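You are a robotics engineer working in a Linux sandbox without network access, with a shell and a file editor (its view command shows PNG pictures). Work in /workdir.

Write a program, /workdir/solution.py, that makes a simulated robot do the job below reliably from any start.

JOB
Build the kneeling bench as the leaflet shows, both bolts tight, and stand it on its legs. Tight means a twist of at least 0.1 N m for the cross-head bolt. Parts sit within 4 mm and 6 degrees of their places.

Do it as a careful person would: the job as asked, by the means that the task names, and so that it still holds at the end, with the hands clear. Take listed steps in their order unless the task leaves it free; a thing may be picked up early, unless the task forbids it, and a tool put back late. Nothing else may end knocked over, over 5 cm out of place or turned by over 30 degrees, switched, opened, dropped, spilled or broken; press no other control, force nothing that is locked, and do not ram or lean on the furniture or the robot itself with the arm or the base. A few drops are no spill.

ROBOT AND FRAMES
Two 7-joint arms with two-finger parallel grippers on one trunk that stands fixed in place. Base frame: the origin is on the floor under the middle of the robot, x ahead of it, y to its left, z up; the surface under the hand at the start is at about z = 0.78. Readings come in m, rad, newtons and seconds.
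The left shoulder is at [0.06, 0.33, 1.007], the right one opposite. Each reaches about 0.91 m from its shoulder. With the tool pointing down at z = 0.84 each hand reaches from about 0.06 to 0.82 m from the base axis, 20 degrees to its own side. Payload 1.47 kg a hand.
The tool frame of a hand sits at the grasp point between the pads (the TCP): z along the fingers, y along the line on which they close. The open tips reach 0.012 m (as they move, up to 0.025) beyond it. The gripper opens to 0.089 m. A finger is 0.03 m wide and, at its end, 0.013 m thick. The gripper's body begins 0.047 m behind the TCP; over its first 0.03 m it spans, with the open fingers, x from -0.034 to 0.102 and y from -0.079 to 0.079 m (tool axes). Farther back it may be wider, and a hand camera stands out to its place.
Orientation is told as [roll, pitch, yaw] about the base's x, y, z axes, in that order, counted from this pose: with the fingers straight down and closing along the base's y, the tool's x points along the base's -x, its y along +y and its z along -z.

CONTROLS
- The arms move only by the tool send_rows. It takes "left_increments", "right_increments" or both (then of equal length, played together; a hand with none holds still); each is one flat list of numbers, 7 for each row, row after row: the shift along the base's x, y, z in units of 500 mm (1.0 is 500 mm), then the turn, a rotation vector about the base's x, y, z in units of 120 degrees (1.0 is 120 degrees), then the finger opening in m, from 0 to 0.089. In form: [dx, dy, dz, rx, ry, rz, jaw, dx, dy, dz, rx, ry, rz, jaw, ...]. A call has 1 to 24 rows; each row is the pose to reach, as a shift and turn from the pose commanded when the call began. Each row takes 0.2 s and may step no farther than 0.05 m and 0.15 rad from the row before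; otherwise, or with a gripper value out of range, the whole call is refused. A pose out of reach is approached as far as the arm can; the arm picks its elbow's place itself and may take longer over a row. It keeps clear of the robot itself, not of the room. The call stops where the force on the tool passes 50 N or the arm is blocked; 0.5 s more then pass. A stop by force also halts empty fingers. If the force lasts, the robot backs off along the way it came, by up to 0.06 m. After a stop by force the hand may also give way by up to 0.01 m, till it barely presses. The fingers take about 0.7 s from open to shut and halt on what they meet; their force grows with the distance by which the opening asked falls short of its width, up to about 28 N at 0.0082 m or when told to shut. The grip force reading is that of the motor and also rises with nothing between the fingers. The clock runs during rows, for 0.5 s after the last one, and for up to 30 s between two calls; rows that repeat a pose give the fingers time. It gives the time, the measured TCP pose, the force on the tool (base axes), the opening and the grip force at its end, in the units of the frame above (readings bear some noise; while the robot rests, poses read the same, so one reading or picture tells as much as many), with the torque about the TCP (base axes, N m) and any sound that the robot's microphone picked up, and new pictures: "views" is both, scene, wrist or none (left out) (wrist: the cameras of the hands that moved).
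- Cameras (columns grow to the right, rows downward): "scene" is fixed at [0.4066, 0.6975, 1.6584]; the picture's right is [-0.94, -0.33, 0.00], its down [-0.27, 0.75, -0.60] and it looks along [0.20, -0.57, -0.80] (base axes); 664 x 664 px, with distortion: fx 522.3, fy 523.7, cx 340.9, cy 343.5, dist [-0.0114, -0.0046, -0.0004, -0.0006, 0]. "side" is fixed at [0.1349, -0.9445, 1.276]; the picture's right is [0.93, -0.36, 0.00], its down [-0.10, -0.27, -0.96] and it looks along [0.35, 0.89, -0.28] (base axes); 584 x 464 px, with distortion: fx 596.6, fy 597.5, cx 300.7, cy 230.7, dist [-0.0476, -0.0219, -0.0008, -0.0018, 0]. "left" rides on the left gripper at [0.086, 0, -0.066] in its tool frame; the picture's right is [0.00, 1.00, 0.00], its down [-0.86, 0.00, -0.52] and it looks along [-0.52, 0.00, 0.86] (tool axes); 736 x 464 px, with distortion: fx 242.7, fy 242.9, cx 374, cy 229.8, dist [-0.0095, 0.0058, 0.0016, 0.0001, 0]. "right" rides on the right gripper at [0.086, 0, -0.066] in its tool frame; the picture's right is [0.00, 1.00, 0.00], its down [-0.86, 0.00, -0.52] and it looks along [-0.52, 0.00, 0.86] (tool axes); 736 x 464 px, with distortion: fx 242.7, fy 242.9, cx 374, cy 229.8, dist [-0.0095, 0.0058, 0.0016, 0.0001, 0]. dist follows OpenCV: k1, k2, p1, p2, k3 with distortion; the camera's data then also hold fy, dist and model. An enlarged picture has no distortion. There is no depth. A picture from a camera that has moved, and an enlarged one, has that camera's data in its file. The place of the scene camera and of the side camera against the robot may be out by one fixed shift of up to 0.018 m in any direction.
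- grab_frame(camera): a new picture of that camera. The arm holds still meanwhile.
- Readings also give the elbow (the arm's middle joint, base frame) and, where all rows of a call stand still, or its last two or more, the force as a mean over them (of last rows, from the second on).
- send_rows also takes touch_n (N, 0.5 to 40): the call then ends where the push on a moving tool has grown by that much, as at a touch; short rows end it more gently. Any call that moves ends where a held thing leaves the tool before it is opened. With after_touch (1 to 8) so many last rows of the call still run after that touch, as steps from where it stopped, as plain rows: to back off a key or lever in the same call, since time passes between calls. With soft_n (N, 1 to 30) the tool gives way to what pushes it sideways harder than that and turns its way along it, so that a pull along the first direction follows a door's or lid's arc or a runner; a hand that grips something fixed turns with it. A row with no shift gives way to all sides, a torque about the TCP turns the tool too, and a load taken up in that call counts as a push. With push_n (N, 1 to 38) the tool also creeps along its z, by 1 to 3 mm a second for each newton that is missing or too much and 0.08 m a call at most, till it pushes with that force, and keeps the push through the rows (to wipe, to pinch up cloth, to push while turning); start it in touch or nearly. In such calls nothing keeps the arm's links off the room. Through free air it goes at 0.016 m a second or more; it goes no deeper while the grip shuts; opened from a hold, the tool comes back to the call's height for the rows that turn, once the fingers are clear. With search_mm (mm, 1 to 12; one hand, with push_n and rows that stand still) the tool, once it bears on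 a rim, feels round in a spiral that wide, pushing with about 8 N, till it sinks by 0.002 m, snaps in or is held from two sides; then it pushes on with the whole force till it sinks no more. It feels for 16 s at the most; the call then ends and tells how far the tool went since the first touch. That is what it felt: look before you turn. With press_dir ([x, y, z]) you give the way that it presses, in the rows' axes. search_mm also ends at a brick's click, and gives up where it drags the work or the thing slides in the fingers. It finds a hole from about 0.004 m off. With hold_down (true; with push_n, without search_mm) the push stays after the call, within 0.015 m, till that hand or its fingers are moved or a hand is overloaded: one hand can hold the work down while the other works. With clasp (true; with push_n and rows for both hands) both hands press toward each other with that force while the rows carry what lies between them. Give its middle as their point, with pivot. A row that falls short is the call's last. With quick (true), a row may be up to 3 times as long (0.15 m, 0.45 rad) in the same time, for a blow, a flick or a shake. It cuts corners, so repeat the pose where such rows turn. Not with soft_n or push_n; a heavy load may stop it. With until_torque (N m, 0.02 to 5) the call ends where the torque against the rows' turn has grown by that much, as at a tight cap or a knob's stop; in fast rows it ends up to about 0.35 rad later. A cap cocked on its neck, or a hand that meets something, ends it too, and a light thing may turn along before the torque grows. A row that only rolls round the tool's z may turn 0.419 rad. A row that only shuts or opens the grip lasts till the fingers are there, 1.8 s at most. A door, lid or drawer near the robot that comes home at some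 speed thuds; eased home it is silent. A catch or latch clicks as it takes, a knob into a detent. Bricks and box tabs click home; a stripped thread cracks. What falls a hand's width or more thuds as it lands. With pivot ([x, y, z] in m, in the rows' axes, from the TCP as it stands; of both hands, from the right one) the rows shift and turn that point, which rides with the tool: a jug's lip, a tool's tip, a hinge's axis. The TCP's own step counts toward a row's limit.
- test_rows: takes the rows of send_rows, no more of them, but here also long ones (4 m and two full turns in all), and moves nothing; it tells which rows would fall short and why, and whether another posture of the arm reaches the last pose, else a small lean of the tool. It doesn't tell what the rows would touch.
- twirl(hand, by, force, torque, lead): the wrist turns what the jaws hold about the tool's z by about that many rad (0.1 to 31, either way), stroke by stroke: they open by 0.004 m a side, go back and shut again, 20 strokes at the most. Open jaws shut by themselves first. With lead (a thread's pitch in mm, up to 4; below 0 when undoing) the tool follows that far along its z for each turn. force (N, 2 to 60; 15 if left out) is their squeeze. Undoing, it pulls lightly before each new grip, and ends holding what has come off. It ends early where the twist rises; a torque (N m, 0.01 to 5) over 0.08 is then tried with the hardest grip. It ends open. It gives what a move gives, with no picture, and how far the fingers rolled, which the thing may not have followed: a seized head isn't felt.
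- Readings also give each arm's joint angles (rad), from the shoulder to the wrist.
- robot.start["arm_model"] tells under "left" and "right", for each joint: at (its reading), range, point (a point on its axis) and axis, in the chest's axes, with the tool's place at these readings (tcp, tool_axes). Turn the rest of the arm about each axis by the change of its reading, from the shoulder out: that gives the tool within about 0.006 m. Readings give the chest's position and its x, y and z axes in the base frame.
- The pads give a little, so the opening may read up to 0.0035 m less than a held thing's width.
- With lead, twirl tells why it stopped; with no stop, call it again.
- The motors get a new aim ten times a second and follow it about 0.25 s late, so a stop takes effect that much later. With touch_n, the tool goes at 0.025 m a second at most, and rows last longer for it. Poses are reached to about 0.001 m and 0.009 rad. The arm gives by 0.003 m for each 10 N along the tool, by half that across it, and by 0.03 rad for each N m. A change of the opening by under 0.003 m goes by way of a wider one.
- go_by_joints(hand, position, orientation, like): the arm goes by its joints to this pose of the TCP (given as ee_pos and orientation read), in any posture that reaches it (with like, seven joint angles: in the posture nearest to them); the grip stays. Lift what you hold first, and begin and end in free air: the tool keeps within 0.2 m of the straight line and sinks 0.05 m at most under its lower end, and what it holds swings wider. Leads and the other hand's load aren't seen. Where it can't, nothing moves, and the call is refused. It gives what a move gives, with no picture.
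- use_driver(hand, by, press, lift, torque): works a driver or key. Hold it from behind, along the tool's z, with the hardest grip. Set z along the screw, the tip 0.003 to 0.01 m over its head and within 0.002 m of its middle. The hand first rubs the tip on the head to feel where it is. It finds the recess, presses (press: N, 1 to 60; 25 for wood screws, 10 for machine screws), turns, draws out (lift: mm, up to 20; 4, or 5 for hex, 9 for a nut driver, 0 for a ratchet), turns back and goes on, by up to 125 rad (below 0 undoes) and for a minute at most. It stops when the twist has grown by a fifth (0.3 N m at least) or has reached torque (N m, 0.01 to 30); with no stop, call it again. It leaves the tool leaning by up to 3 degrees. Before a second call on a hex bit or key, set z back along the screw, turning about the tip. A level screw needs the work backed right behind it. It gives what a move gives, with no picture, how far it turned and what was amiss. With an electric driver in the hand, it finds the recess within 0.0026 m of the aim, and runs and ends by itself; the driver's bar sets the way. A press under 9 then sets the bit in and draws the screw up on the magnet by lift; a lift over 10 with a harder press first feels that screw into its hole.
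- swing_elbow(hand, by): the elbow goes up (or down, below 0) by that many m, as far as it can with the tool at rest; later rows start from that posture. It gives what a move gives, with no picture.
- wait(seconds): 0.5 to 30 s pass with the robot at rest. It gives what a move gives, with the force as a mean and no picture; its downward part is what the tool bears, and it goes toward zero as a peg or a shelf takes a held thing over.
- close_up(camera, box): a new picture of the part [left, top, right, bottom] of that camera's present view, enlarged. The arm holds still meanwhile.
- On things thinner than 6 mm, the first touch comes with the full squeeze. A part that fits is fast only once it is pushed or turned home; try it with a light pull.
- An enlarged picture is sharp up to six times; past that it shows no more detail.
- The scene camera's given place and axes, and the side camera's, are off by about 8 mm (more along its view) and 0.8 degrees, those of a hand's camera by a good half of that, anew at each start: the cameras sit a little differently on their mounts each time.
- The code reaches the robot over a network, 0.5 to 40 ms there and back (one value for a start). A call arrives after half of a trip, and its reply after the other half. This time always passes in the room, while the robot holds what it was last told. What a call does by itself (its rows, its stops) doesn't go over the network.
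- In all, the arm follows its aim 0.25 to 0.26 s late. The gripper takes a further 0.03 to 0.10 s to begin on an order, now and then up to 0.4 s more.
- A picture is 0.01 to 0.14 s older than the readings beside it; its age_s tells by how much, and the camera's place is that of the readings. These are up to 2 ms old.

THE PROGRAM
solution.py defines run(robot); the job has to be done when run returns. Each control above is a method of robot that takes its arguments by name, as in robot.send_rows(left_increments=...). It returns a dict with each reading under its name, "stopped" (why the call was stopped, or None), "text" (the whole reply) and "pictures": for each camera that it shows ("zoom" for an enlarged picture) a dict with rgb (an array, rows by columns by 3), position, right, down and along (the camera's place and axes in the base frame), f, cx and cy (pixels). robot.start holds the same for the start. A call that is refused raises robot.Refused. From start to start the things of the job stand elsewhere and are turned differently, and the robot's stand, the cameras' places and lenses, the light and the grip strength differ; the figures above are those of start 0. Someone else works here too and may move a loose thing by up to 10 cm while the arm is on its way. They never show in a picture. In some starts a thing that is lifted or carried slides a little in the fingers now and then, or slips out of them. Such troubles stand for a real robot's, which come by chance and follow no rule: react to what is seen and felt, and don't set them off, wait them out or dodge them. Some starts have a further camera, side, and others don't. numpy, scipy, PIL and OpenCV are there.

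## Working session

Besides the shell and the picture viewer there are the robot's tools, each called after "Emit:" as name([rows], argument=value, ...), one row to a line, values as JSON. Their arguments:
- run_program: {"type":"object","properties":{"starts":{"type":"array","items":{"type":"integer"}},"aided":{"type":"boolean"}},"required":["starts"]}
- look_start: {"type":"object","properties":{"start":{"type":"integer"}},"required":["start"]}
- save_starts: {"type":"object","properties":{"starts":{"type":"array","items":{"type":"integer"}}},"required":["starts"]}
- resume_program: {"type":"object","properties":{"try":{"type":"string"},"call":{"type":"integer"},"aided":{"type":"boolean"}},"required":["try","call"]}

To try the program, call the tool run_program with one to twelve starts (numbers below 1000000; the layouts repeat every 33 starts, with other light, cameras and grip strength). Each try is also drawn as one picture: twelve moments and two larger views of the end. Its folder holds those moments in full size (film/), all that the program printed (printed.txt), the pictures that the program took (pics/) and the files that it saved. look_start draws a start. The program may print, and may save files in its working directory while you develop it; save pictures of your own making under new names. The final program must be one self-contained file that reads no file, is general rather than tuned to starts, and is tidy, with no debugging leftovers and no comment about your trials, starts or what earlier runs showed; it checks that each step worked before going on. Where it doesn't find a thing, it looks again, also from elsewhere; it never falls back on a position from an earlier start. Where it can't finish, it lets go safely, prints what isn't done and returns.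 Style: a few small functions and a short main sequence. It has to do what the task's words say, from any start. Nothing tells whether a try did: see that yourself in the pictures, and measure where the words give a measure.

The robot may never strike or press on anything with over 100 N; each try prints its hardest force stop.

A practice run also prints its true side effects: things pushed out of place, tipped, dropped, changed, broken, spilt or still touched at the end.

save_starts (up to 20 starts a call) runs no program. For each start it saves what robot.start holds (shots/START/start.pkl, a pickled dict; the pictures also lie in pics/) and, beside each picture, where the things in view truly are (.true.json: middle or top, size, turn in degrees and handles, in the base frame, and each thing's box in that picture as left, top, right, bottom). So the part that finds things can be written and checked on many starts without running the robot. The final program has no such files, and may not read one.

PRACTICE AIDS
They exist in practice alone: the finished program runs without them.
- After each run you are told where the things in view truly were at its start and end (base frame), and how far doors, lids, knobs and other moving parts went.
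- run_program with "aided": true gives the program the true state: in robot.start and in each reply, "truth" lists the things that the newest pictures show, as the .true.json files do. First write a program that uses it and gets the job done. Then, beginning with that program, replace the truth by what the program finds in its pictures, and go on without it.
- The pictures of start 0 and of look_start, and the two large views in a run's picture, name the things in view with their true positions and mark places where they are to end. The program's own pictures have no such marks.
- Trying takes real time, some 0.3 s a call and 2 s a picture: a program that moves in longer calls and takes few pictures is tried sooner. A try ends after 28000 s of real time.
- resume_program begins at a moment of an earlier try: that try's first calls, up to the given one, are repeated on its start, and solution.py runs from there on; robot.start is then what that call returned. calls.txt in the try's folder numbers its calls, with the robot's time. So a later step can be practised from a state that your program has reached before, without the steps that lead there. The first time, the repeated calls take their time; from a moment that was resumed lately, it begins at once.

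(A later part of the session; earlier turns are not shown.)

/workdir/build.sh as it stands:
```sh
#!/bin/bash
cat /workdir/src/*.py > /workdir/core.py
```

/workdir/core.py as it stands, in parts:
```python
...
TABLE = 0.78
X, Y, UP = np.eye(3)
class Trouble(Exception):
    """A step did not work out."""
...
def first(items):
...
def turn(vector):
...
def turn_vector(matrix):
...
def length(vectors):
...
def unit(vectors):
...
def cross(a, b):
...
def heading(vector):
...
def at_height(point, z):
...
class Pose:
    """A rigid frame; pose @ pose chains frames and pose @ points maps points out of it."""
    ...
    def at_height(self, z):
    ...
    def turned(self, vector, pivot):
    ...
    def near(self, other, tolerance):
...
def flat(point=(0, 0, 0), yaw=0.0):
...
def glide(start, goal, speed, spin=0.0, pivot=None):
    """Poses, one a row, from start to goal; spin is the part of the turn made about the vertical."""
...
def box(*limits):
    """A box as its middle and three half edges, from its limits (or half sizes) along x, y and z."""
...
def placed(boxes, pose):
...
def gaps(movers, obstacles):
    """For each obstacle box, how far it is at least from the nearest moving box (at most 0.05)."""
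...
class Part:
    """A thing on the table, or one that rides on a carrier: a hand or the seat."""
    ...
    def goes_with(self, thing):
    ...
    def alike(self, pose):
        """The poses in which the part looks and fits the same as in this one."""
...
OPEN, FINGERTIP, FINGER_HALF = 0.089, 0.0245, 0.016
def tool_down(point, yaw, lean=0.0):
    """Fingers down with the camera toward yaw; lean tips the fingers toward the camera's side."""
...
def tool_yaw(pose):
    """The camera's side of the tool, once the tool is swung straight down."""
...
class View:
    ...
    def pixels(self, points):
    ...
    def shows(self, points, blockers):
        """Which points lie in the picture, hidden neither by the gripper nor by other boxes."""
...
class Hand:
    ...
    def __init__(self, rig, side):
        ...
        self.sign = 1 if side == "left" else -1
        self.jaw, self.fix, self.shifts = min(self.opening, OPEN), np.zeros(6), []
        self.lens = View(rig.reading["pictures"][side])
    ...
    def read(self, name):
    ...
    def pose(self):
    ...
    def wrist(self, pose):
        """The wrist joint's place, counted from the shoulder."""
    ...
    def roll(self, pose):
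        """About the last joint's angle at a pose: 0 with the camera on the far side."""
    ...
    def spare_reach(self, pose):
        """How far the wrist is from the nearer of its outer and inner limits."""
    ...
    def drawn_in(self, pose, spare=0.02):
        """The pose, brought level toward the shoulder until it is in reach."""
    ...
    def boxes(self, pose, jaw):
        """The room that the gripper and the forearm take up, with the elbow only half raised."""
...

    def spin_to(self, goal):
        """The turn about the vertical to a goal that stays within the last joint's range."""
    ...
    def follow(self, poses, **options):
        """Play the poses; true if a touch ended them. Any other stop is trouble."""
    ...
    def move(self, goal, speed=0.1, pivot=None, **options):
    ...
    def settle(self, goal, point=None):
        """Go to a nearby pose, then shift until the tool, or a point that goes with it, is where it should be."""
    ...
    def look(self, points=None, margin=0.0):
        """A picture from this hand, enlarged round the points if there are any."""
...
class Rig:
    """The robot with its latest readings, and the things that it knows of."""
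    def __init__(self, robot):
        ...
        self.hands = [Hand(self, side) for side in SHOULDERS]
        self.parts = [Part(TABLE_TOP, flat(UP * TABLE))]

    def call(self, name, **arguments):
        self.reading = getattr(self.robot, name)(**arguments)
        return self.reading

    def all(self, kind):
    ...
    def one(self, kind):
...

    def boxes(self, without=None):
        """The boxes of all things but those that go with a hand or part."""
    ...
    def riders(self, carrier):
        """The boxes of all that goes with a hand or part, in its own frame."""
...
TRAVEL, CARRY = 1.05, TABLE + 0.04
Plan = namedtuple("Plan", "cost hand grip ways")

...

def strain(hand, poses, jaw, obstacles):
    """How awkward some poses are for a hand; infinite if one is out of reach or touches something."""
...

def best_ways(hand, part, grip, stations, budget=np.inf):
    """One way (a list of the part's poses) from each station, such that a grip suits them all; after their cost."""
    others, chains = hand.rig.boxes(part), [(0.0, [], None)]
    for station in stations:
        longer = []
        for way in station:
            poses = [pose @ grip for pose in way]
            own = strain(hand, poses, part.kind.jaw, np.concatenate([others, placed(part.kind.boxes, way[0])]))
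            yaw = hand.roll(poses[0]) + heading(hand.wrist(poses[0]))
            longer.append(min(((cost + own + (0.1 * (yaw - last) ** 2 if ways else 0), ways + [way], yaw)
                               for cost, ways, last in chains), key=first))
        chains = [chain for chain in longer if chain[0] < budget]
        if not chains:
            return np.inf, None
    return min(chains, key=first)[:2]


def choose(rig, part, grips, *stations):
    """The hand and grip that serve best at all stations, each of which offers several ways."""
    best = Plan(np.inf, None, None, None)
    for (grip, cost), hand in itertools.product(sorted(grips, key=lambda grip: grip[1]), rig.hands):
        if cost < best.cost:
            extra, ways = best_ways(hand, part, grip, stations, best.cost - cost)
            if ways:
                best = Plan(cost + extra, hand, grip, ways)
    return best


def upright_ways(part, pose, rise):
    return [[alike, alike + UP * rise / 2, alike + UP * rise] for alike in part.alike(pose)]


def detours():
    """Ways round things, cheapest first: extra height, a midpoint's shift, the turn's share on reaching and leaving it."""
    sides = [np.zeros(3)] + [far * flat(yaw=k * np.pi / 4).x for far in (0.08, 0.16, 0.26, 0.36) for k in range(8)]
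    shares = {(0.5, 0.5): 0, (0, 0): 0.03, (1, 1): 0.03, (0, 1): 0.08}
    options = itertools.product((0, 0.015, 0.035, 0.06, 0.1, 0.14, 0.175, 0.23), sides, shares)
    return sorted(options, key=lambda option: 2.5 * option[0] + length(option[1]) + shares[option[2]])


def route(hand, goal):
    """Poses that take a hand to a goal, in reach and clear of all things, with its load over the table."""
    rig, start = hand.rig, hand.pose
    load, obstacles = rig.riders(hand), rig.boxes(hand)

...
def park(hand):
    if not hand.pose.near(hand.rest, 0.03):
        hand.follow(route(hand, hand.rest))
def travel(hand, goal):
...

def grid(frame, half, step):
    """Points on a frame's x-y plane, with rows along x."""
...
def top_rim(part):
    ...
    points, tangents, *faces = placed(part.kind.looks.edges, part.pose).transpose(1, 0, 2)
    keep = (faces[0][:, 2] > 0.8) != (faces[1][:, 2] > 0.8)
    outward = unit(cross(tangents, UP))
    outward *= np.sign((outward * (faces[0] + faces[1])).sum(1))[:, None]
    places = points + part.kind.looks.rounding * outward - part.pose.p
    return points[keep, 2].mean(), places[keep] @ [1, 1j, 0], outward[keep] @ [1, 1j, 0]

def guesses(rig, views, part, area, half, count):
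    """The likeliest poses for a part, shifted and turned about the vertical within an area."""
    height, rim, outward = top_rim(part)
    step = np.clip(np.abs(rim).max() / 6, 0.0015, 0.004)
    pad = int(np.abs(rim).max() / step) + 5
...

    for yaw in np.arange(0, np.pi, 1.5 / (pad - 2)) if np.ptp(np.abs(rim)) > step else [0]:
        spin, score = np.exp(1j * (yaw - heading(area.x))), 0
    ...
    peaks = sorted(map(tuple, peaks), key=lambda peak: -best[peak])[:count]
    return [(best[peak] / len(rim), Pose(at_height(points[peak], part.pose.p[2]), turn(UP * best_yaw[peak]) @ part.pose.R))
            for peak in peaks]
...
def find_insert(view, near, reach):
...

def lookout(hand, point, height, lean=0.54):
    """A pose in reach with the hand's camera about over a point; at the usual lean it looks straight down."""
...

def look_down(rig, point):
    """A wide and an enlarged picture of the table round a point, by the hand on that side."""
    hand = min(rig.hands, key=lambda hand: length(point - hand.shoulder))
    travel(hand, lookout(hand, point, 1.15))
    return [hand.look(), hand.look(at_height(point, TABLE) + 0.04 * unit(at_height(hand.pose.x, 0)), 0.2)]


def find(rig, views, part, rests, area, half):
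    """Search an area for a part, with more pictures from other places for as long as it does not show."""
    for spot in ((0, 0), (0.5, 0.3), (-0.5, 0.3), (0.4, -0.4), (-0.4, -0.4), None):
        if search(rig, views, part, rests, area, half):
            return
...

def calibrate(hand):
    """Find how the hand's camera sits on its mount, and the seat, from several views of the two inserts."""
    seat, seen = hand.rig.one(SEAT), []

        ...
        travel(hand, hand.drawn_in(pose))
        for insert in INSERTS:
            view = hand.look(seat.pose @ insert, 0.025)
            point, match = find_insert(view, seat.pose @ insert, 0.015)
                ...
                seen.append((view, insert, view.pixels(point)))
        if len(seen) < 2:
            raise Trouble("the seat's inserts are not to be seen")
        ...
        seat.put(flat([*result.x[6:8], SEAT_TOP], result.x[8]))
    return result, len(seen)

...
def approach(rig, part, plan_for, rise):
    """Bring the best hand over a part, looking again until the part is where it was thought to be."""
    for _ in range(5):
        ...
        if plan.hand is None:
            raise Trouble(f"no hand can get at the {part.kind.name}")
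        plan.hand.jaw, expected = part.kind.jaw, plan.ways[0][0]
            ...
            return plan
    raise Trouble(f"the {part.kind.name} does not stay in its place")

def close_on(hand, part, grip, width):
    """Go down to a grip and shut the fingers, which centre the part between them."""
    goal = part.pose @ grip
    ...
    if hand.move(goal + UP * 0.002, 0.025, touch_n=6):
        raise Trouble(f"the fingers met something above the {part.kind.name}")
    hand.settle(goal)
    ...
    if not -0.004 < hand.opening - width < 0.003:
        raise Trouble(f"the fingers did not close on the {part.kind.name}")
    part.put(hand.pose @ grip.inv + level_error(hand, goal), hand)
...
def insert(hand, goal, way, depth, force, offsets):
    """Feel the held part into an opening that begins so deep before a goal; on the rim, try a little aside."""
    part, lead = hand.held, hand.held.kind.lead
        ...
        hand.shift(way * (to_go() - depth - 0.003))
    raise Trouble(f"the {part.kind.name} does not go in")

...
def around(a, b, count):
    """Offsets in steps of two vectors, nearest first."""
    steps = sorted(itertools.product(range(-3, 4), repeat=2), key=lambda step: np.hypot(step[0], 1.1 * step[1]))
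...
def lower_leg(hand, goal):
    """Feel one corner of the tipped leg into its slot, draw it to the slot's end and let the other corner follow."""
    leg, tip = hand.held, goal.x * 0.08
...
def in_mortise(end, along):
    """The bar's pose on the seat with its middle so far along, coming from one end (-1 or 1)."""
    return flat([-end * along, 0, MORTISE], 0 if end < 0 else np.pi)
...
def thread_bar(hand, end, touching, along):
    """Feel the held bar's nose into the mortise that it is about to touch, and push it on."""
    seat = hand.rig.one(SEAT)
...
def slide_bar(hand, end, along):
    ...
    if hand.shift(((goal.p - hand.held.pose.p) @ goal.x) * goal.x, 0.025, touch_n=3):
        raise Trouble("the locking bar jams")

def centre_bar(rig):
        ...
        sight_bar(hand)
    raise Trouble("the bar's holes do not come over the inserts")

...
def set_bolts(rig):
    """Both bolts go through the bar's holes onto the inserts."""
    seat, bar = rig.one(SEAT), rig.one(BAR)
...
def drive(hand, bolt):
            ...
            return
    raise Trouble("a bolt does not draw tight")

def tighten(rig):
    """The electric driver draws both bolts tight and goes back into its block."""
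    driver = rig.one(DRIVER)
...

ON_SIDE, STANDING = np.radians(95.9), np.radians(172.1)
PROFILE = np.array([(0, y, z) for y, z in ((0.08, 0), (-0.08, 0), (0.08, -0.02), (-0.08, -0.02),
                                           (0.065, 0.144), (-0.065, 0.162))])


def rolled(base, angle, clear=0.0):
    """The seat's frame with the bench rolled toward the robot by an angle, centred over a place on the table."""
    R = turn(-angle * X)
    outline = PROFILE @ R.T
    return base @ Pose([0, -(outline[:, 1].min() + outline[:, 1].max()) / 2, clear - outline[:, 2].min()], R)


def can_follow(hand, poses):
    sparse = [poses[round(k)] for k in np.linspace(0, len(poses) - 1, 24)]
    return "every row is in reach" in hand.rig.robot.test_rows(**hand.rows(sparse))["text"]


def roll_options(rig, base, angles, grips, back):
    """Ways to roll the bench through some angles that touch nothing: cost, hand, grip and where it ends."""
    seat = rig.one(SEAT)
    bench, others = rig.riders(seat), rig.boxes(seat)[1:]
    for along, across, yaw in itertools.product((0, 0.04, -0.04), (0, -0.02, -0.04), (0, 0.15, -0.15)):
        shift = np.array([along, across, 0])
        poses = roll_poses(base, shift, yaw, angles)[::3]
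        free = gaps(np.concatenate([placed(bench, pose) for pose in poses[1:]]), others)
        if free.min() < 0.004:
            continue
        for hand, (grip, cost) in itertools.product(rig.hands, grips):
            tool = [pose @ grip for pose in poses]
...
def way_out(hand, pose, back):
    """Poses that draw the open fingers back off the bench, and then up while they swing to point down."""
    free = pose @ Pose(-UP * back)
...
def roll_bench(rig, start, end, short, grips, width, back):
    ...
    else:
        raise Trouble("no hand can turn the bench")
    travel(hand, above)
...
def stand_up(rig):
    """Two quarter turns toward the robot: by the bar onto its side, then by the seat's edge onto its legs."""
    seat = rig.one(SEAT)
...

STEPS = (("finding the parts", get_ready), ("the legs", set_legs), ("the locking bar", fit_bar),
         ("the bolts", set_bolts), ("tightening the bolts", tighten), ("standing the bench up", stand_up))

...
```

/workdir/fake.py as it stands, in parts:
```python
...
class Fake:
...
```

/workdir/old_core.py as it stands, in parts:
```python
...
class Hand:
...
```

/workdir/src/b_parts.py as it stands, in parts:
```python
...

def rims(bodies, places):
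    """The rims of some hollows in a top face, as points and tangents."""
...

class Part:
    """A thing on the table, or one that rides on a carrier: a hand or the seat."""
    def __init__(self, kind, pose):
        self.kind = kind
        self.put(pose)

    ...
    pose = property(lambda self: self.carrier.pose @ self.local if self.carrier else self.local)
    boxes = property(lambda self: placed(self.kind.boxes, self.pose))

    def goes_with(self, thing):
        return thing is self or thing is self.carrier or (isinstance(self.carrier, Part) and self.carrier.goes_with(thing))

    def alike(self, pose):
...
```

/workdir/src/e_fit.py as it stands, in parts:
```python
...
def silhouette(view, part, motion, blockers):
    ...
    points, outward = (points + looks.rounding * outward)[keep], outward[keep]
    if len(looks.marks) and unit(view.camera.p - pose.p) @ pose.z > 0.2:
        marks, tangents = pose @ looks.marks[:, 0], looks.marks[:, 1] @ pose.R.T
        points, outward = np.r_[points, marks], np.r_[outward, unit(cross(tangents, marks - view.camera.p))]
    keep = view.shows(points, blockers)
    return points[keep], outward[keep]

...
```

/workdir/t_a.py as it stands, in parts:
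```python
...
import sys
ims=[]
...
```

```bash
cd /workdir && cp -r src old/src_v2 && python - <<'E'
def sub(p,*pairs):
    s=open(p).read()
    for a,b in pairs:
        assert s.count(a)==1,(p,a,s.count(a)); s=s.replace(a,b)
    open(p,'w').write(s)
s=open('src/b_parts.py').read()
a=s.index('def rims('); b=s.index('class Part:')
s=s[:a]+'''def rims(hollow, *frames):
    """The edges round a hollow's top, for each frame that has one in its x-y plane: points, tangents and normals."""
    rows = hollow[(hollow[:, 2, 2] > 0.99) != (hollow[:, 3, 2] > 0.99)]
    rows[:, 2:] = UP
    return np.concatenate([placed(rows, frame) for frame in frames])


def pit(half_x, half_y):
    return edges(corners_of(box(half_x, half_y, (-0.01, 0))), 0, 0.001)


# The seat's frame lies on its upturned face, x to the robot's left and y toward the robot.
SEAT_TOP, LEG_FOOT, DRIVER_TIP = TABLE + 0.02, TABLE + 0.014, TABLE + 0.006
SLOT_DEPTH, LEG_FACE = 0.012, 0.009
SLOTS = np.array([[-0.16, 0, -SLOT_DEPTH], [0.16, 0, -SLOT_DEPTH]])
INSERTS = np.array([[-0.085, 0, 0], [0.085, 0, 0]])
BAR_HOLES = INSERTS + UP * 0.009
MORTISE, BAR_RESTS = 0.020, 0.019
BOLT_LOOSE, BOLT_TIGHT = 0.0375, 0.032

# boxes: for keeping clear; turns: like poses about z; lead: the point that enters an opening first;
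# slip: how far it may move in the fingers (across, down, in pitch); rests: its ways of lying on a level face.
Kind = namedtuple("Kind", "name boxes looks turns lead slip rests", defaults=(None, 1, (0, 0, 0), None, ()))
# tone: weights for the logarithms of red, green and blue that give a high sum on the thing and a low one on the table.
Looks = namedtuple("Looks", "edges rounding tone marks least", defaults=(np.zeros((0, 4, 3)), 0.3))
CHERRY, RED, YELLOW, GREEN, STEEL, DARK = np.float32([(16, -24, 8), (2, -2, 0), (-3, 6, -3), (-4, 4, 0), (-4, 0, 4), (-3, -3, -3)])

SEAT_BOX, BAR_BOX, DRIVER_BOX = box(0.21, 0.08, (-0.02, 0)), box(0.183, 0.018, 0.009), box(0.021, 0.021, (0.11, 0.22))
LEG_CORNERS = [(x, y, z) for x in (-0.009, 0.009) for y, z in ((-0.065, 0), (0.065, 0), (0.065, 0.156), (-0.065, 0.174))]
BAR_CORNERS = corners_of([box(0.171, 0.018, 0.009), box(0.183, 0.015, 0.006)])
SLOT_RIMS = rims(pit(0.0095, 0.0655), *(Pose(at_height(slot, 0)) for slot in SLOTS))
MORTISE_RIMS = rims(pit(0.01, 0.019), *(Pose([side * LEG_FACE, 0, 0.032], turn(side * Y * np.pi / 2)) for side in (-1, 1)))
HOLE_RIMS = rims(rod((0.0033, -0.01), (0.0033, 0)), *map(Pose, BAR_HOLES))
BOLT_EDGES = np.concatenate([rod((0.0046, 0), (0.0054, -0.001), (0.0054, -0.004)),
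                             rod((0.0029, -0.012), (0.0029, -0.0375), (0.0015, -0.039), open_top=True)])


def lying(height, angle=np.pi / 2):
    return Pose(UP * height, turn(Y * angle))


SEAT = Kind("seat", [SEAT_BOX], Looks(edges(corners_of(SEAT_BOX), 0.003, 0.0005), 0.003, CHERRY, SLOT_RIMS), 2)
LEG = Kind("leg", [box(0.009, 0.065, (0, 0.174))], Looks(edges(LEG_CORNERS, 0.0015, 0.0003), 0.0015, CHERRY, MORTISE_RIMS),
           1, (0, 0.065, 0), (0.015, 0.03, 0.2), (Pose(), lying(0.009), lying(0.009, -np.pi / 2)))
BAR = Kind("locking bar", [BAR_BOX], Looks(edges(BAR_CORNERS, 0.001, 0.0005), 0.001, CHERRY, HOLE_RIMS),
           2, (0.183, 0, 0), (0.006, 0.008, 0.15), (lying(0.009, 0),))
BOLT = Kind("bolt", [box(0.0045, 0.0045, (-0.039, 0))], Looks(BOLT_EDGES, 0, STEEL),
            24, (0, 0, -0.039), (0.0004, 0.005, 0.25), (lying(0.0056, 1.5),))
DRIVER = Kind("electric driver", [DRIVER_BOX], Looks(edges(corners_of(DRIVER_BOX), 0.006, 0.0003), 0.006, RED),
              4, (0, 0, 0), (0.001, 0.02, 0.1), (lying(0.021),))
BIT = Kind("bit", [box(0.013, 0.013, (0.086, 0.11)), box(0.004, 0.004, (0, 0.086))],
           Looks(rod((0.0008, 0), (0.0025, 0.004), (0.0025, 0.018), open_top=True), 0, DARK))
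HAND_DRIVER = Kind("hand driver", [box(0.016, 0.016, (0, 0.19))], Looks(rod((0.014, 0.12), (0.014, 0.186)), 0, YELLOW), 24)
TOOL_BLOCK = Kind("tool block", [box(0.095, 0.035, (0, 0.07))])
HOLDER = Kind("leg holder", [box(0.095, 0.08, (0, 0.03))])
MAT = Kind("mat", [box(0.305, 0.09, (0, 0.125))],
           Looks(edges(corners_of(box(0.305, 0.085, (0.03, 0.05))), 0, 0.002), 0, GREEN, least=0.15), 2)
TABLE_TOP = Kind("table", [box(1.5, 1.5, (-0.1, 0))])


'''+s[b:]
s=s.replace('''        self.kind = kind
        self.put(pose)''','''        self.kind, self.lost = kind, False
        self.put(pose)''')
s=s.replace('''    boxes = property(lambda self: placed(self.kind.boxes, self.pose))
''','''    boxes = property(lambda self: placed(self.kind.boxes, self.pose))
    middle = property(lambda self: self.boxes[0, 0])
    size = property(lambda self: length(self.kind.boxes[0][1:]).max())
    fitted = property(lambda self: isinstance(self.carrier, Part))
''')
open('src/b_parts.py','w').write(s)
sub('src/e_fit.py',
('''    if len(looks.marks) and unit(view.camera.p - pose.p) @ pose.z > 0.2:
        marks, tangents = pose @ looks.marks[:, 0], looks.marks[:, 1] @ pose.R.T
        points, outward = np.r_[points, marks], np.r_[outward, unit(cross(tangents, marks - view.camera.p))]
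    keep = view.shows(points, blockers)
''','''    marks, tangents, normals, _ = placed(looks.marks, pose).transpose(1, 0, 2)
    rays = unit(marks - view.camera.p)
    keep = (normals * rays).sum(1) < -0.2
    points, outward = np.r_[points, marks[keep]], np.r_[outward, unit(cross(tangents, rays))[keep]]
    keep = view.shows(points, blockers)
'''))
E
./build.sh; export OMP_NUM_THREADS=1; cat > t_seat2.py <<'E'
from recs import *
RS=[load(f) for f in files('bar_bar','032')]
for legs in (0,1):
    E=[]; rng=np.random.default_rng(0)
    for r in RS:
        rig=r['rig']; p=rig.one(SEAT); r['part']=p; L=p.pose
        d=rng.uniform(-.004,.004,3); p.put(L.turned(UP*d[2]/.21,L.p)+d*[1,1,0])
        m,q=fit(rig,r['views'],[p]+legs*rig.all(LEG),level_motions(.01,.05),p.pose.p,10); p.put(m@p.pose); e,dy,_=terr(r)
        row=[q,*e[:2],dy]
        if not legs:
            for l in rig.all(LEG):
                P=l.pose; m,q=fit(rig,r['views'],[l],np.r_[shifts(UP*.012,P.y*.002),turns(P.y*.09,P.x*.1)],P.p,10); row+=[q,*((m@P).p-P.p)*1000,*np.degrees(turn_vector(m.R)@P.R)[:2]]
            b=rig.one(BAR); r['part']=b; P=b.pose; q=refit(rig,r['views'],b,np.r_[shifts(P.x*.015,P.y*.003),turns(UP*.02)],10); row+=[q,*terr(r)[0][:2]]; b.put(P,p)
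        E.append(row); p.put(L,p.carrier)
    print(np.array(E).round(2))
E
python t_seat2.py;  python t_a.py 736 2 14:022 17:026
```

```text
[[  0.75  -0.2   -0.26   0.01   0.72   0.4    0.03  -1.07  -0.51   0.92   0.75   0.38   0.03  -2.98  -0.14  -0.47   0.89  -0.04   0.22]
 [  0.75  -0.24   0.3   -0.04   0.73  -0.1   -0.01  -1.15  -0.29   0.79   0.75   0.51   0.04  -2.01  -0.4   -0.34   0.89  -0.17   0.3 ]
 [  0.69  -0.11  -0.19  -0.5    0.73  -0.05   0.    -4.52   0.64  -1.5    0.69  -0.06   0.    -1.35  -0.58   0.89   0.86  -0.05   0.21]
 [  0.71  -0.23  -0.4   -0.23   0.73  -0.91   0.    -2.72   0.68  -0.17   0.75   0.18  -0.    -1.73  -0.1    0.62   0.86  -0.02  -0.35]
 [  0.71  -0.07  -0.73  -0.32   0.75   0.12   0.01  -1.2   -0.48   0.71   0.75   0.98   0.1   -2.81  -0.21  -0.28   0.88   0.14   0.25]
 [  0.75   0.66  -0.62  -0.18   0.77   0.64   0.07  -1.19  -0.21   0.4    0.74  -0.14  -0.01  -0.4    0.25   0.19   0.88   0.34  -0.13]
 [  0.74  -0.86  -0.42   0.28   0.74   1.29  -0.06  -1.27  -0.43   0.8    0.75   0.38  -0.02  -2.98  -0.14  -0.47   0.88  -0.23   0.12]
 [  0.75  -0.85  -0.2    0.29   0.74   1.29  -0.06  -0.77  -0.43   0.8    0.75  -0.07   0.    -3.54  -0.19  -0.92   0.88  -0.37   0.71]
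 [  0.67  -0.36   0.36  -0.89   0.71   2.77   0.1   -0.83  -0.39  -0.1    0.72  -0.68  -0.03   0.37  -0.37   0.06   0.87  -0.19   0.62]
 [  0.71  -0.42  -1.92  -0.21   0.69  -1.27  -0.06   2.12   2.35   3.47   0.71   1.04   0.05  -0.78  -0.16   1.26   0.89  -0.12  -0.38]
 [  0.73  -0.12  -1.     0.43   0.77   0.51   0.06  -1.16   0.01   0.72   0.74  -0.65  -0.07 -10.91  -0.54   3.14   0.89  -0.55  -0.08]
 [  0.75  -0.32  -0.77   0.47   0.77   1.07   0.12  -1.72  -0.22   1.14   0.71  -1.53  -0.17   1.83   1.27   1.34   0.88  -0.53   0.23]]
[[ 0.79 -0.24  0.22 -0.03]
 [ 0.8  -0.26  0.39 -0.06]
 [ 0.75 -0.06  0.49 -0.32]
 [ 0.77 -0.17  0.1  -0.3 ]
 [ 0.79  0.03 -0.53 -0.25]
 [ 0.82  0.59 -0.42 -0.15]
 [ 0.79 -0.72  0.39  0.22]
 [ 0.79 -0.78  0.43  0.14]
 [ 0.76 -0.44  0.91 -0.44]
 [ 0.76 -0.41 -0.58 -0.21]
 [ 0.8  -0.2  -0.3   0.24]
 [ 0.79 -0.43  0.07  0.33]]
```

View /workdir/pics/m.png

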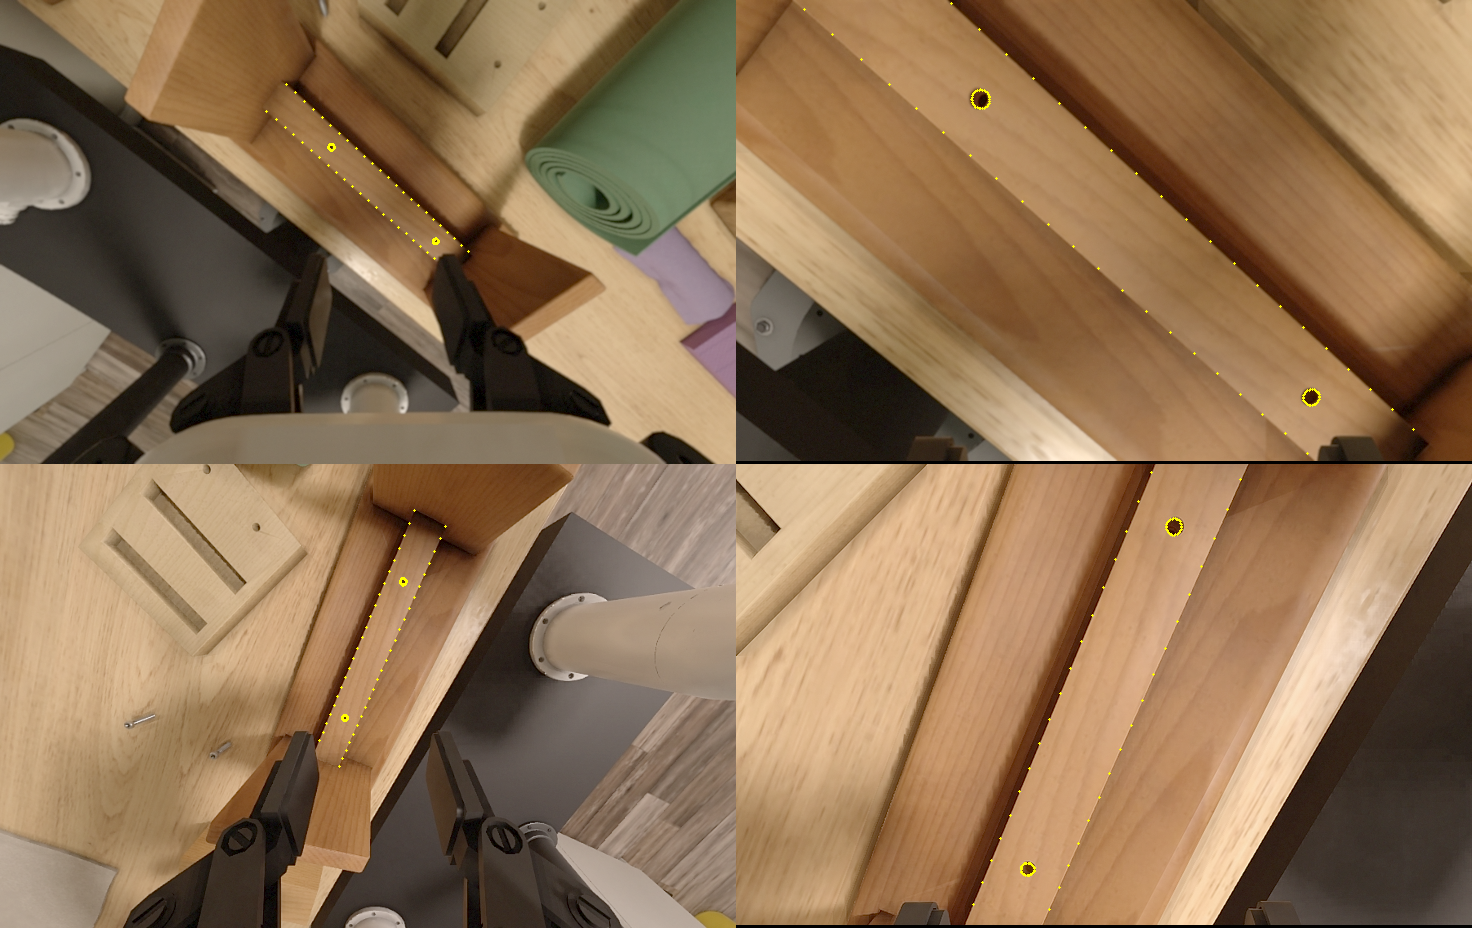

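```bash
cd /workdir && export OMP_NUM_THREADS=1; cat > t_conf.py <<'E'
from recs import *
RS=[load(f) for f in files('confirm_leg','032')]
E=[]
for r in RS:
    rig=r['rig']; l=r['part']; P=l.pose
    m,q=fit(rig,r['views'],[l],np.r_[shifts(UP*.015,P.y*.003,P.x*.002),turns(P.y*.06,P.x*.1)],P.p,11)
    m0,q0=fit(rig,r['views'],[l],np.r_[shifts(UP*.002,P.y*.002),turns(P.y*.05)],P.p,8)
    E.append([q0,q,*((m@P).p-P.p)@P.R*1000,*np.degrees(turn_vector(m.R)@P.R)[:2],*terr(r)[0]@P.R,terr(r)[2]['tilt']])
print(np.array(E).round(2))
E
python t_conf.py;  python t_a.py 490 3 14:006 14:011 17:007 16:006 18:011 15:007
```

```text
[[ 0.71  0.72 -0.37 -0.96  0.37 -0.52  0.42  0.53 -0.66  0.    0.  ]
 [ 0.75  0.75  0.14  0.28 -2.55 -0.89 -0.08 -0.08 -1.82  0.    0.  ]
 [ 0.71  0.71 -0.08  0.48 -0.19 -0.52  0.14  0.04 -2.31  0.    0.  ]
 [ 0.73  0.73 -0.51  0.69 -2.78 -0.69 -0.1   0.94 -1.19  0.    0.  ]
 [ 0.65  0.66  0.42  0.29 -0.12 -0.64  0.13 -0.1  -0.86  0.    0.  ]
 [ 0.68  0.69 -1.26  1.28 -3.58  0.46  0.29 -0.12 -1.05  0.    0.  ]
 [ 0.79  0.79  0.18  1.07 -1.75 -0.21  0.01 -0.6  -1.2   0.    0.  ]
 [ 0.72  0.73  2.42  2.16 -1.54  0.61 -0.67 -0.2  -0.17  0.    0.  ]
 [ 0.71  0.71 -0.77  0.86  3.47 -0.2   0.59 -0.17 -2.12  0.    0.  ]
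 [ 0.8   0.8   0.   -0.07  0.41 -1.05 -0.04  0.28 -2.61  0.    0.  ]
 [ 0.75  0.75  0.21  0.8   0.2  -0.1   0.01 -0.42 -1.36  0.    0.  ]
 [ 0.73  0.74  0.    0.    0.   -0.53 -0.14  0.15 -1.38  0.    0.  ]
 [ 0.71  0.76 -0.72 -0.56  1.03 -0.3   0.27 -0.23 -0.67  0.    0.  ]
 [ 0.76  0.76  0.67  0.    0.   -0.71  0.   -0.31 -2.02  0.    0.  ]
 [ 0.73  0.73  0.45  1.33 -0.25  0.24  0.01  0.06 -1.17  0.    0.  ]
 [ 0.76  0.77 -0.09  0.44 -2.24 -0.61  0.19 -0.7  -0.63  0.    0.  ]]
```

View /workdir/pics/m.png

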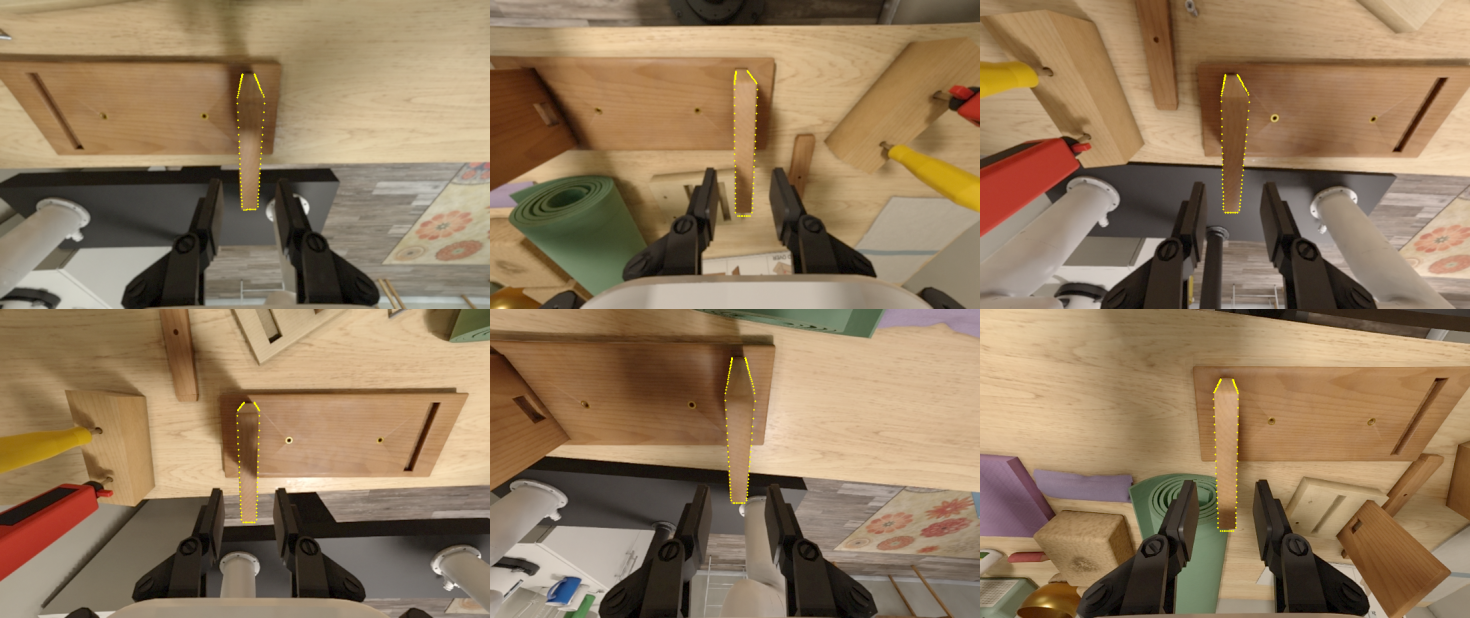

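```bash
cd /workdir && cat > sub.py <<'E'
def sub(p,*pairs):
    p='/workdir/src/'+[f for f in __import__('os').listdir('/workdir/src') if f.startswith(p)][0]
    s=open(p).read()
    for a,b in zip(pairs[::2],pairs[1::2]):
        if isinstance(a,tuple):
            i=s.index(a[0]); j=s.index(a[1],i) if a[1] else len(s); s=s[:i]+b+s[j:]
        else:
            assert s.count(a)==1,(p,a,s.count(a)); s=s.replace(a,b)
    open(p,'w').write(s)
E
python - <<'E'
from sub import sub
sub('b',
('def lying(','BIT = Kind'),'''ON_SIDE, STANDING = np.radians(95.9), np.radians(172.1)
PROFILE = np.array([(0, y, z) for y, z in ((0.08, 0), (-0.08, 0), (0.08, -0.02), (-0.08, -0.02),
                                           (0.065, 0.144), (-0.065, 0.162))])


def rolled(angle, clear=0.0):
    """The seat's frame with the bench rolled toward the robot by an angle, centred over a place on the table."""
    R = turn(-angle * X)
    outline = PROFILE @ R.T
    return Pose([0, -(outline[:, 1].min() + outline[:, 1].max()) / 2, clear - outline[:, 2].min()], R)


def lying(*ways):
    """Poses on the table and on the seat, for each height above them and turn about y."""
    return tuple(Pose(UP * (level + height), turn(Y * angle)) for height, angle in ways for level in (TABLE, SEAT_TOP))


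SEAT = Kind("seat", [SEAT_BOX], Looks(edges(corners_of(SEAT_BOX), 0.003, 0.0005), 0.003, CHERRY, SLOT_RIMS),
            2, rests=tuple(rolled(angle) + UP * TABLE for angle in (0, ON_SIDE, STANDING)))
LEG = Kind("leg", [box(0.009, 0.065, (0, 0.174))], Looks(edges(LEG_CORNERS, 0.0015, 0.0003), 0.0015, CHERRY, MORTISE_RIMS),
           1, (0, 0.065, 0), (0.015, 0.03, 0.2), lying((0, 0), (0.009, np.pi / 2), (0.009, -np.pi / 2)))
BAR = Kind("locking bar", [BAR_BOX], Looks(edges(BAR_CORNERS, 0.001, 0.0005), 0.001, CHERRY, HOLE_RIMS),
           2, (0.183, 0, 0), (0.006, 0.008, 0.15), lying((0.009, 0)))
BOLT = Kind("bolt", [box(0.0045, 0.0045, (-0.039, 0))], Looks(BOLT_EDGES, 0, STEEL),
            24, (0, 0, -0.039), (0.0004, 0.005, 0.25), lying((0.039, 0), (0.0056, 1.5)))
DRIVER = Kind("electric driver", [DRIVER_BOX], Looks(edges(corners_of(DRIVER_BOX), 0.006, 0.0003), 0.006, RED),
              4, (0, 0, 0), (0.001, 0.02, 0.1), lying((0.021, np.pi / 2)))
''',
'its ways of lying on a level face','the ways it may come to rest')
sub('c',
'''        self.jaw, self.fix, self.shifts = min(self.opening, OPEN), np.zeros(6), []''','''        self.jaw = self.wide = min(self.opening, OPEN)
        self.fix, self.shifts = np.zeros(6), []''',
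'''    def spin_to(self, goal):''','''    def obstacles(self, without):
        """All things but those that go with this hand or a part, and the other arm if a load keeps it in place."""
        arm = [self.other.boxes(self.other.pose, self.other.opening)] if self.other.held not in (None, without) else []
        return np.concatenate([self.rig.boxes(without), *arm])

    def spin_to(self, goal):''',
'''        self.parts = [Part(TABLE_TOP, flat(UP * TABLE))]
''','''        self.parts = [Part(TABLE_TOP, flat(UP * TABLE))]
        self.front = self.driver_home = None
        self.tight = []

    seat = property(lambda self: self.one(SEAT))
''',
'''    def boxes(self, without=None):''','''    def fitted(self, kind):
        return [part for part in self.all(kind) if part.fitted]

    def boxes(self, without=None):''')
sub('d',
('Plan = namedtuple','def strain'),'''Grip = namedtuple("Grip", "pose cost width jaw")
Plan = namedtuple("Plan", "cost hand grip ways")


def pinch(point, yaw, lean, width, jaw, aside=0.0, frame=Pose()):
    """A grip whose lowest fingertip corner is level with a point that lies aside in the pads."""
    tool = tool_down((0, 0, 0), yaw, lean)
    rise = FINGER_HALF * abs(np.sin(lean)) + aside * np.sin(lean)
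    return Grip(frame @ (tool + (point + UP * rise - tool @ [aside, 0, FINGERTIP])), 8 * lean ** 2, width, jaw)


''',
('def best_ways','def detours'),'''def best_ways(hand, part, grip, stations, budget=np.inf):
    """One way (a list of the part's poses) from each station, such that a grip suits them all; after their cost."""
    others, chains = hand.obstacles(part), [(0.0, [], None)]
    for station in stations:
        longer = []
        for way in station:
            poses = [pose @ grip.pose for pose in way]
            own = strain(hand, poses, grip.jaw, others)
            yaw = hand.roll(poses[0]) + heading(hand.wrist(poses[0]))
            longer.append(min(((cost + own + (0.1 * (yaw - last) ** 2 if ways else 0), ways + [way], yaw)
                               for cost, ways, last in chains), key=first))
        chains = [chain for chain in longer if chain[0] < budget]
        if not chains:
            return np.inf, None
    return min(chains, key=first)[:2]


def choose(rig, part, grips, rise, *stations, source=None):
    """The hand and grip that serve best to take a part and then at all stations, each of which offers several ways."""
    hands, starts = rig.hands, upright_ways(part, source or part.pose, rise)
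    if part.carrier and not source:
        starts = starts[:1]
        if not part.fitted:
            hands, starts = [part.carrier], [[part.pose]]
            grips = [Grip(part.local.inv, 0, part.carrier.opening, part.carrier.wide)]
    best = Plan(np.inf, None, None, None)
    for grip, hand in itertools.product(sorted(grips, key=lambda grip: grip.cost), hands):
        if grip.cost < best.cost:
            extra, ways = best_ways(hand, part, grip, (starts, *stations), best.cost - grip.cost)
            if ways:
                best = Plan(grip.cost + extra, hand, grip, ways)
    return best


def upright_ways(part, pose, rise):
    return [[alike, alike + UP * rise / 2, alike + UP * rise] for alike in part.alike(pose)]


def crowding(rig, part, pose):
    """How close a part would come to other things in a pose; infinite if it would touch them."""
    free = gaps(placed(part.kind.boxes, pose), rig.boxes(part))
    return np.sum((0.01 / free) ** 2) if free.min() > 0.005 else np.inf


''',
'rig.riders(hand), rig.boxes(hand)','rig.riders(hand), hand.obstacles(hand)',
'''    if not hand.pose.near(hand.rest, 0.03):''','''    if not hand.held and not hand.pose.near(hand.rest, 0.03):''')
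sub('e',
'''def grid(frame''','''def all_motions(reach, swing):
    return np.r_[shifts(*np.eye(3) * reach), turns(*np.eye(3) * swing)]


def grid(frame''',
'keep = (faces[0][:, 2] > 0.8) != (faces[1][:, 2] > 0.8)','keep = (faces[0][:, 2] > 0.3) != (faces[1][:, 2] > 0.3)',
'outward - part.pose.p\n','outward - part.middle\n',
'np.clip(np.abs(rim).max() / 6, 0.0015, 0.004)','np.clip(min(np.abs(rim).max() / 6, np.abs(rim).min() / 2), 0.0015, 0.004)',
'np.arange(0, np.pi, 1.5 / (pad - 2))','np.arange(-np.pi / 2, np.pi / 2, 1.5 / (pad - 2))',
('    return [(best[peak] / len(rim)',None),'''    return [(best[peak] / len(rim), part.pose.turned(UP * best_yaw[peak], part.middle) + at_height(points[peak] - part.middle, 0))
            for peak in peaks]


def refit(rig, views, part, motions, rounds=9, toned=False):
    """Fit a part, with all that rides on it, and leave it there; gives the match."""
    group = [part] + [other for other in rig.parts if other.carrier is part and other.kind is not BIT]
    motion, match = fit(rig, views, group, motions, part.middle, rounds, toned)
    part.put(motion @ part.pose, part.carrier)
    return match


def revise(rig, views, part, fine, coarse, pivot):
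    """Fit a part by fine motions, and by coarse ones too where that matches clearly better; gives match and choice."""
    motion, match = fit(rig, views, [part], fine, pivot)
    part.put(motion @ part.pose, part.carrier)
    motion, wider = fit(rig, views, [part], coarse, pivot, 12)
    if wider > match + 0.02:
        part.put(motion @ part.pose, part.carrier)
    return max(match, wider), wider > match + 0.02


def search(rig, views, part, rests, area, half):
    """Put a part where the views show it best, resting in one of some ways within an area; true if it is there."""
    found = [(0.0, part.pose)]
    others = np.concatenate([other.boxes for other in rig.parts if other.kind.looks and not other.goes_with(part)]
                            + [np.zeros((0, 4, 3))])
    for rest in rests:
        part.put(rest)
        for score, guess in guesses(rig, views, part, area, half, 5):
            for yaw in (0, np.pi) if part.kind.turns % 2 or abs(rest.z[2]) < 0.5 else (0,):
                part.put(guess.turned(UP * yaw, guess @ part.kind.boxes[0][0]))
                match = refit(rig, views, part, level_motions(0.01, 0.012 / part.size), 5, toned=True)
                if np.all(gaps(part.boxes, others) > -0.006):
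                    found.append((match * np.cbrt(score), part.pose))
    part.put(max(found, key=first)[1])
    match = refit(rig, views, part, level_motions(0.005, 0.008 / part.size), toned=True)
    return len(found) > 1 and match > part.kind.looks.least
''')
sub('b','size = property(lambda self: length(self.kind.boxes[0][1:]).max())','size = property(lambda self: length(self.kind.boxes[0][1:]).max() if self.kind.turns < 24 else 0.02)')
sub('b',' if self.kind.turns < 24 else 0.02)',')')
sub('f',
('def lookout','def find(rig'),'''def look_down(rig, point):
    """A wide and an enlarged picture of the table round a point, by the free hand on that side."""
    hand = min(rig.hands, key=lambda hand: length(point - hand.shoulder) + bool(hand.held))
    tool = tool_down(at_height(point, 1.15), heading(point - hand.shoulder), 0.54)
    tool = hand.drawn_in(tool + -0.04 * at_height(tool.x, 0), 0.03)
    if strain(hand, [tool], hand.jaw, hand.obstacles(hand)) < np.inf:
        travel(hand, tool)
    return [hand.look(), hand.look(at_height(point, TABLE) + 0.04 * unit(at_height(hand.pose.x, 0)), 0.2)]


''',
'seat, seen = hand.rig.one(SEAT), []','seat, seen = hand.rig.seat, []',
('        for insert in INSERTS:\n            view = hand','        if len(seen) < 2'),'''        seen += [(view, insert, view.pixels(point)) for view, insert, point in see_inserts(hand, 0.015)]
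''',
'def calibrate(hand):','''def see_inserts(hand, reach):
    """The view, the place on the seat and the point in the room of each insert that the hand sees."""
    seat, seen = hand.rig.seat, []
    for insert in INSERTS:
        view = hand.look(seat.pose @ insert, 0.025)
        point, match = find_insert(view, seat.pose @ insert, reach)
        blockers = np.concatenate([part.boxes for part in hand.rig.parts if part is not seat])
        if match > 0.03 and view.shows(point + 0.008 * np.array([X, -X, Y, -Y]), blockers).all():
            seen.append((view, insert, point))
    return seen


def calibrate(hand):''',
('    return result, len(seen)',None),'''

def find_seat(rig):
    views = [hand.look() for hand in rig.hands]
    for hand in rig.hands:
        hand.move(hand.drawn_in(hand.pose.at_height(max(hand.pose.p[2], 1.1))))
    for hand in rig.hands:
        park(hand)
    seat = Part(SEAT, flat(UP * SEAT_TOP, np.pi / 2))
    find(rig, views, seat, [seat.pose], flat([0.42, 0, 0], np.pi / 2), (0.45, 0.25))
    rig.parts.append(seat)
    for hand in rig.hands[::-1]:
        calibrate(hand)
    rig.front = seat.pose


def survey(rig):
    """Find all the other things, which stand behind and beside the seat."""
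    spots = ((0.38, 0.0), (0.28, -0.2), (0.14, -0.2), (0.03, -0.12), (-0.16, -0.15))
    views = [view for spot in spots for view in look_down(rig, rig.front @ [*spot, 0])]
    for kind, height in ((MAT, TABLE), (DRIVER, DRIVER_TIP), (HAND_DRIVER, DRIVER_TIP), (LEG, LEG_FOOT), (LEG, LEG_FOOT),
                         (BAR, TABLE + 0.009), (BOLT, TABLE + 0.039), (BOLT, TABLE + 0.039)):
        part = Part(kind, flat(UP * height))
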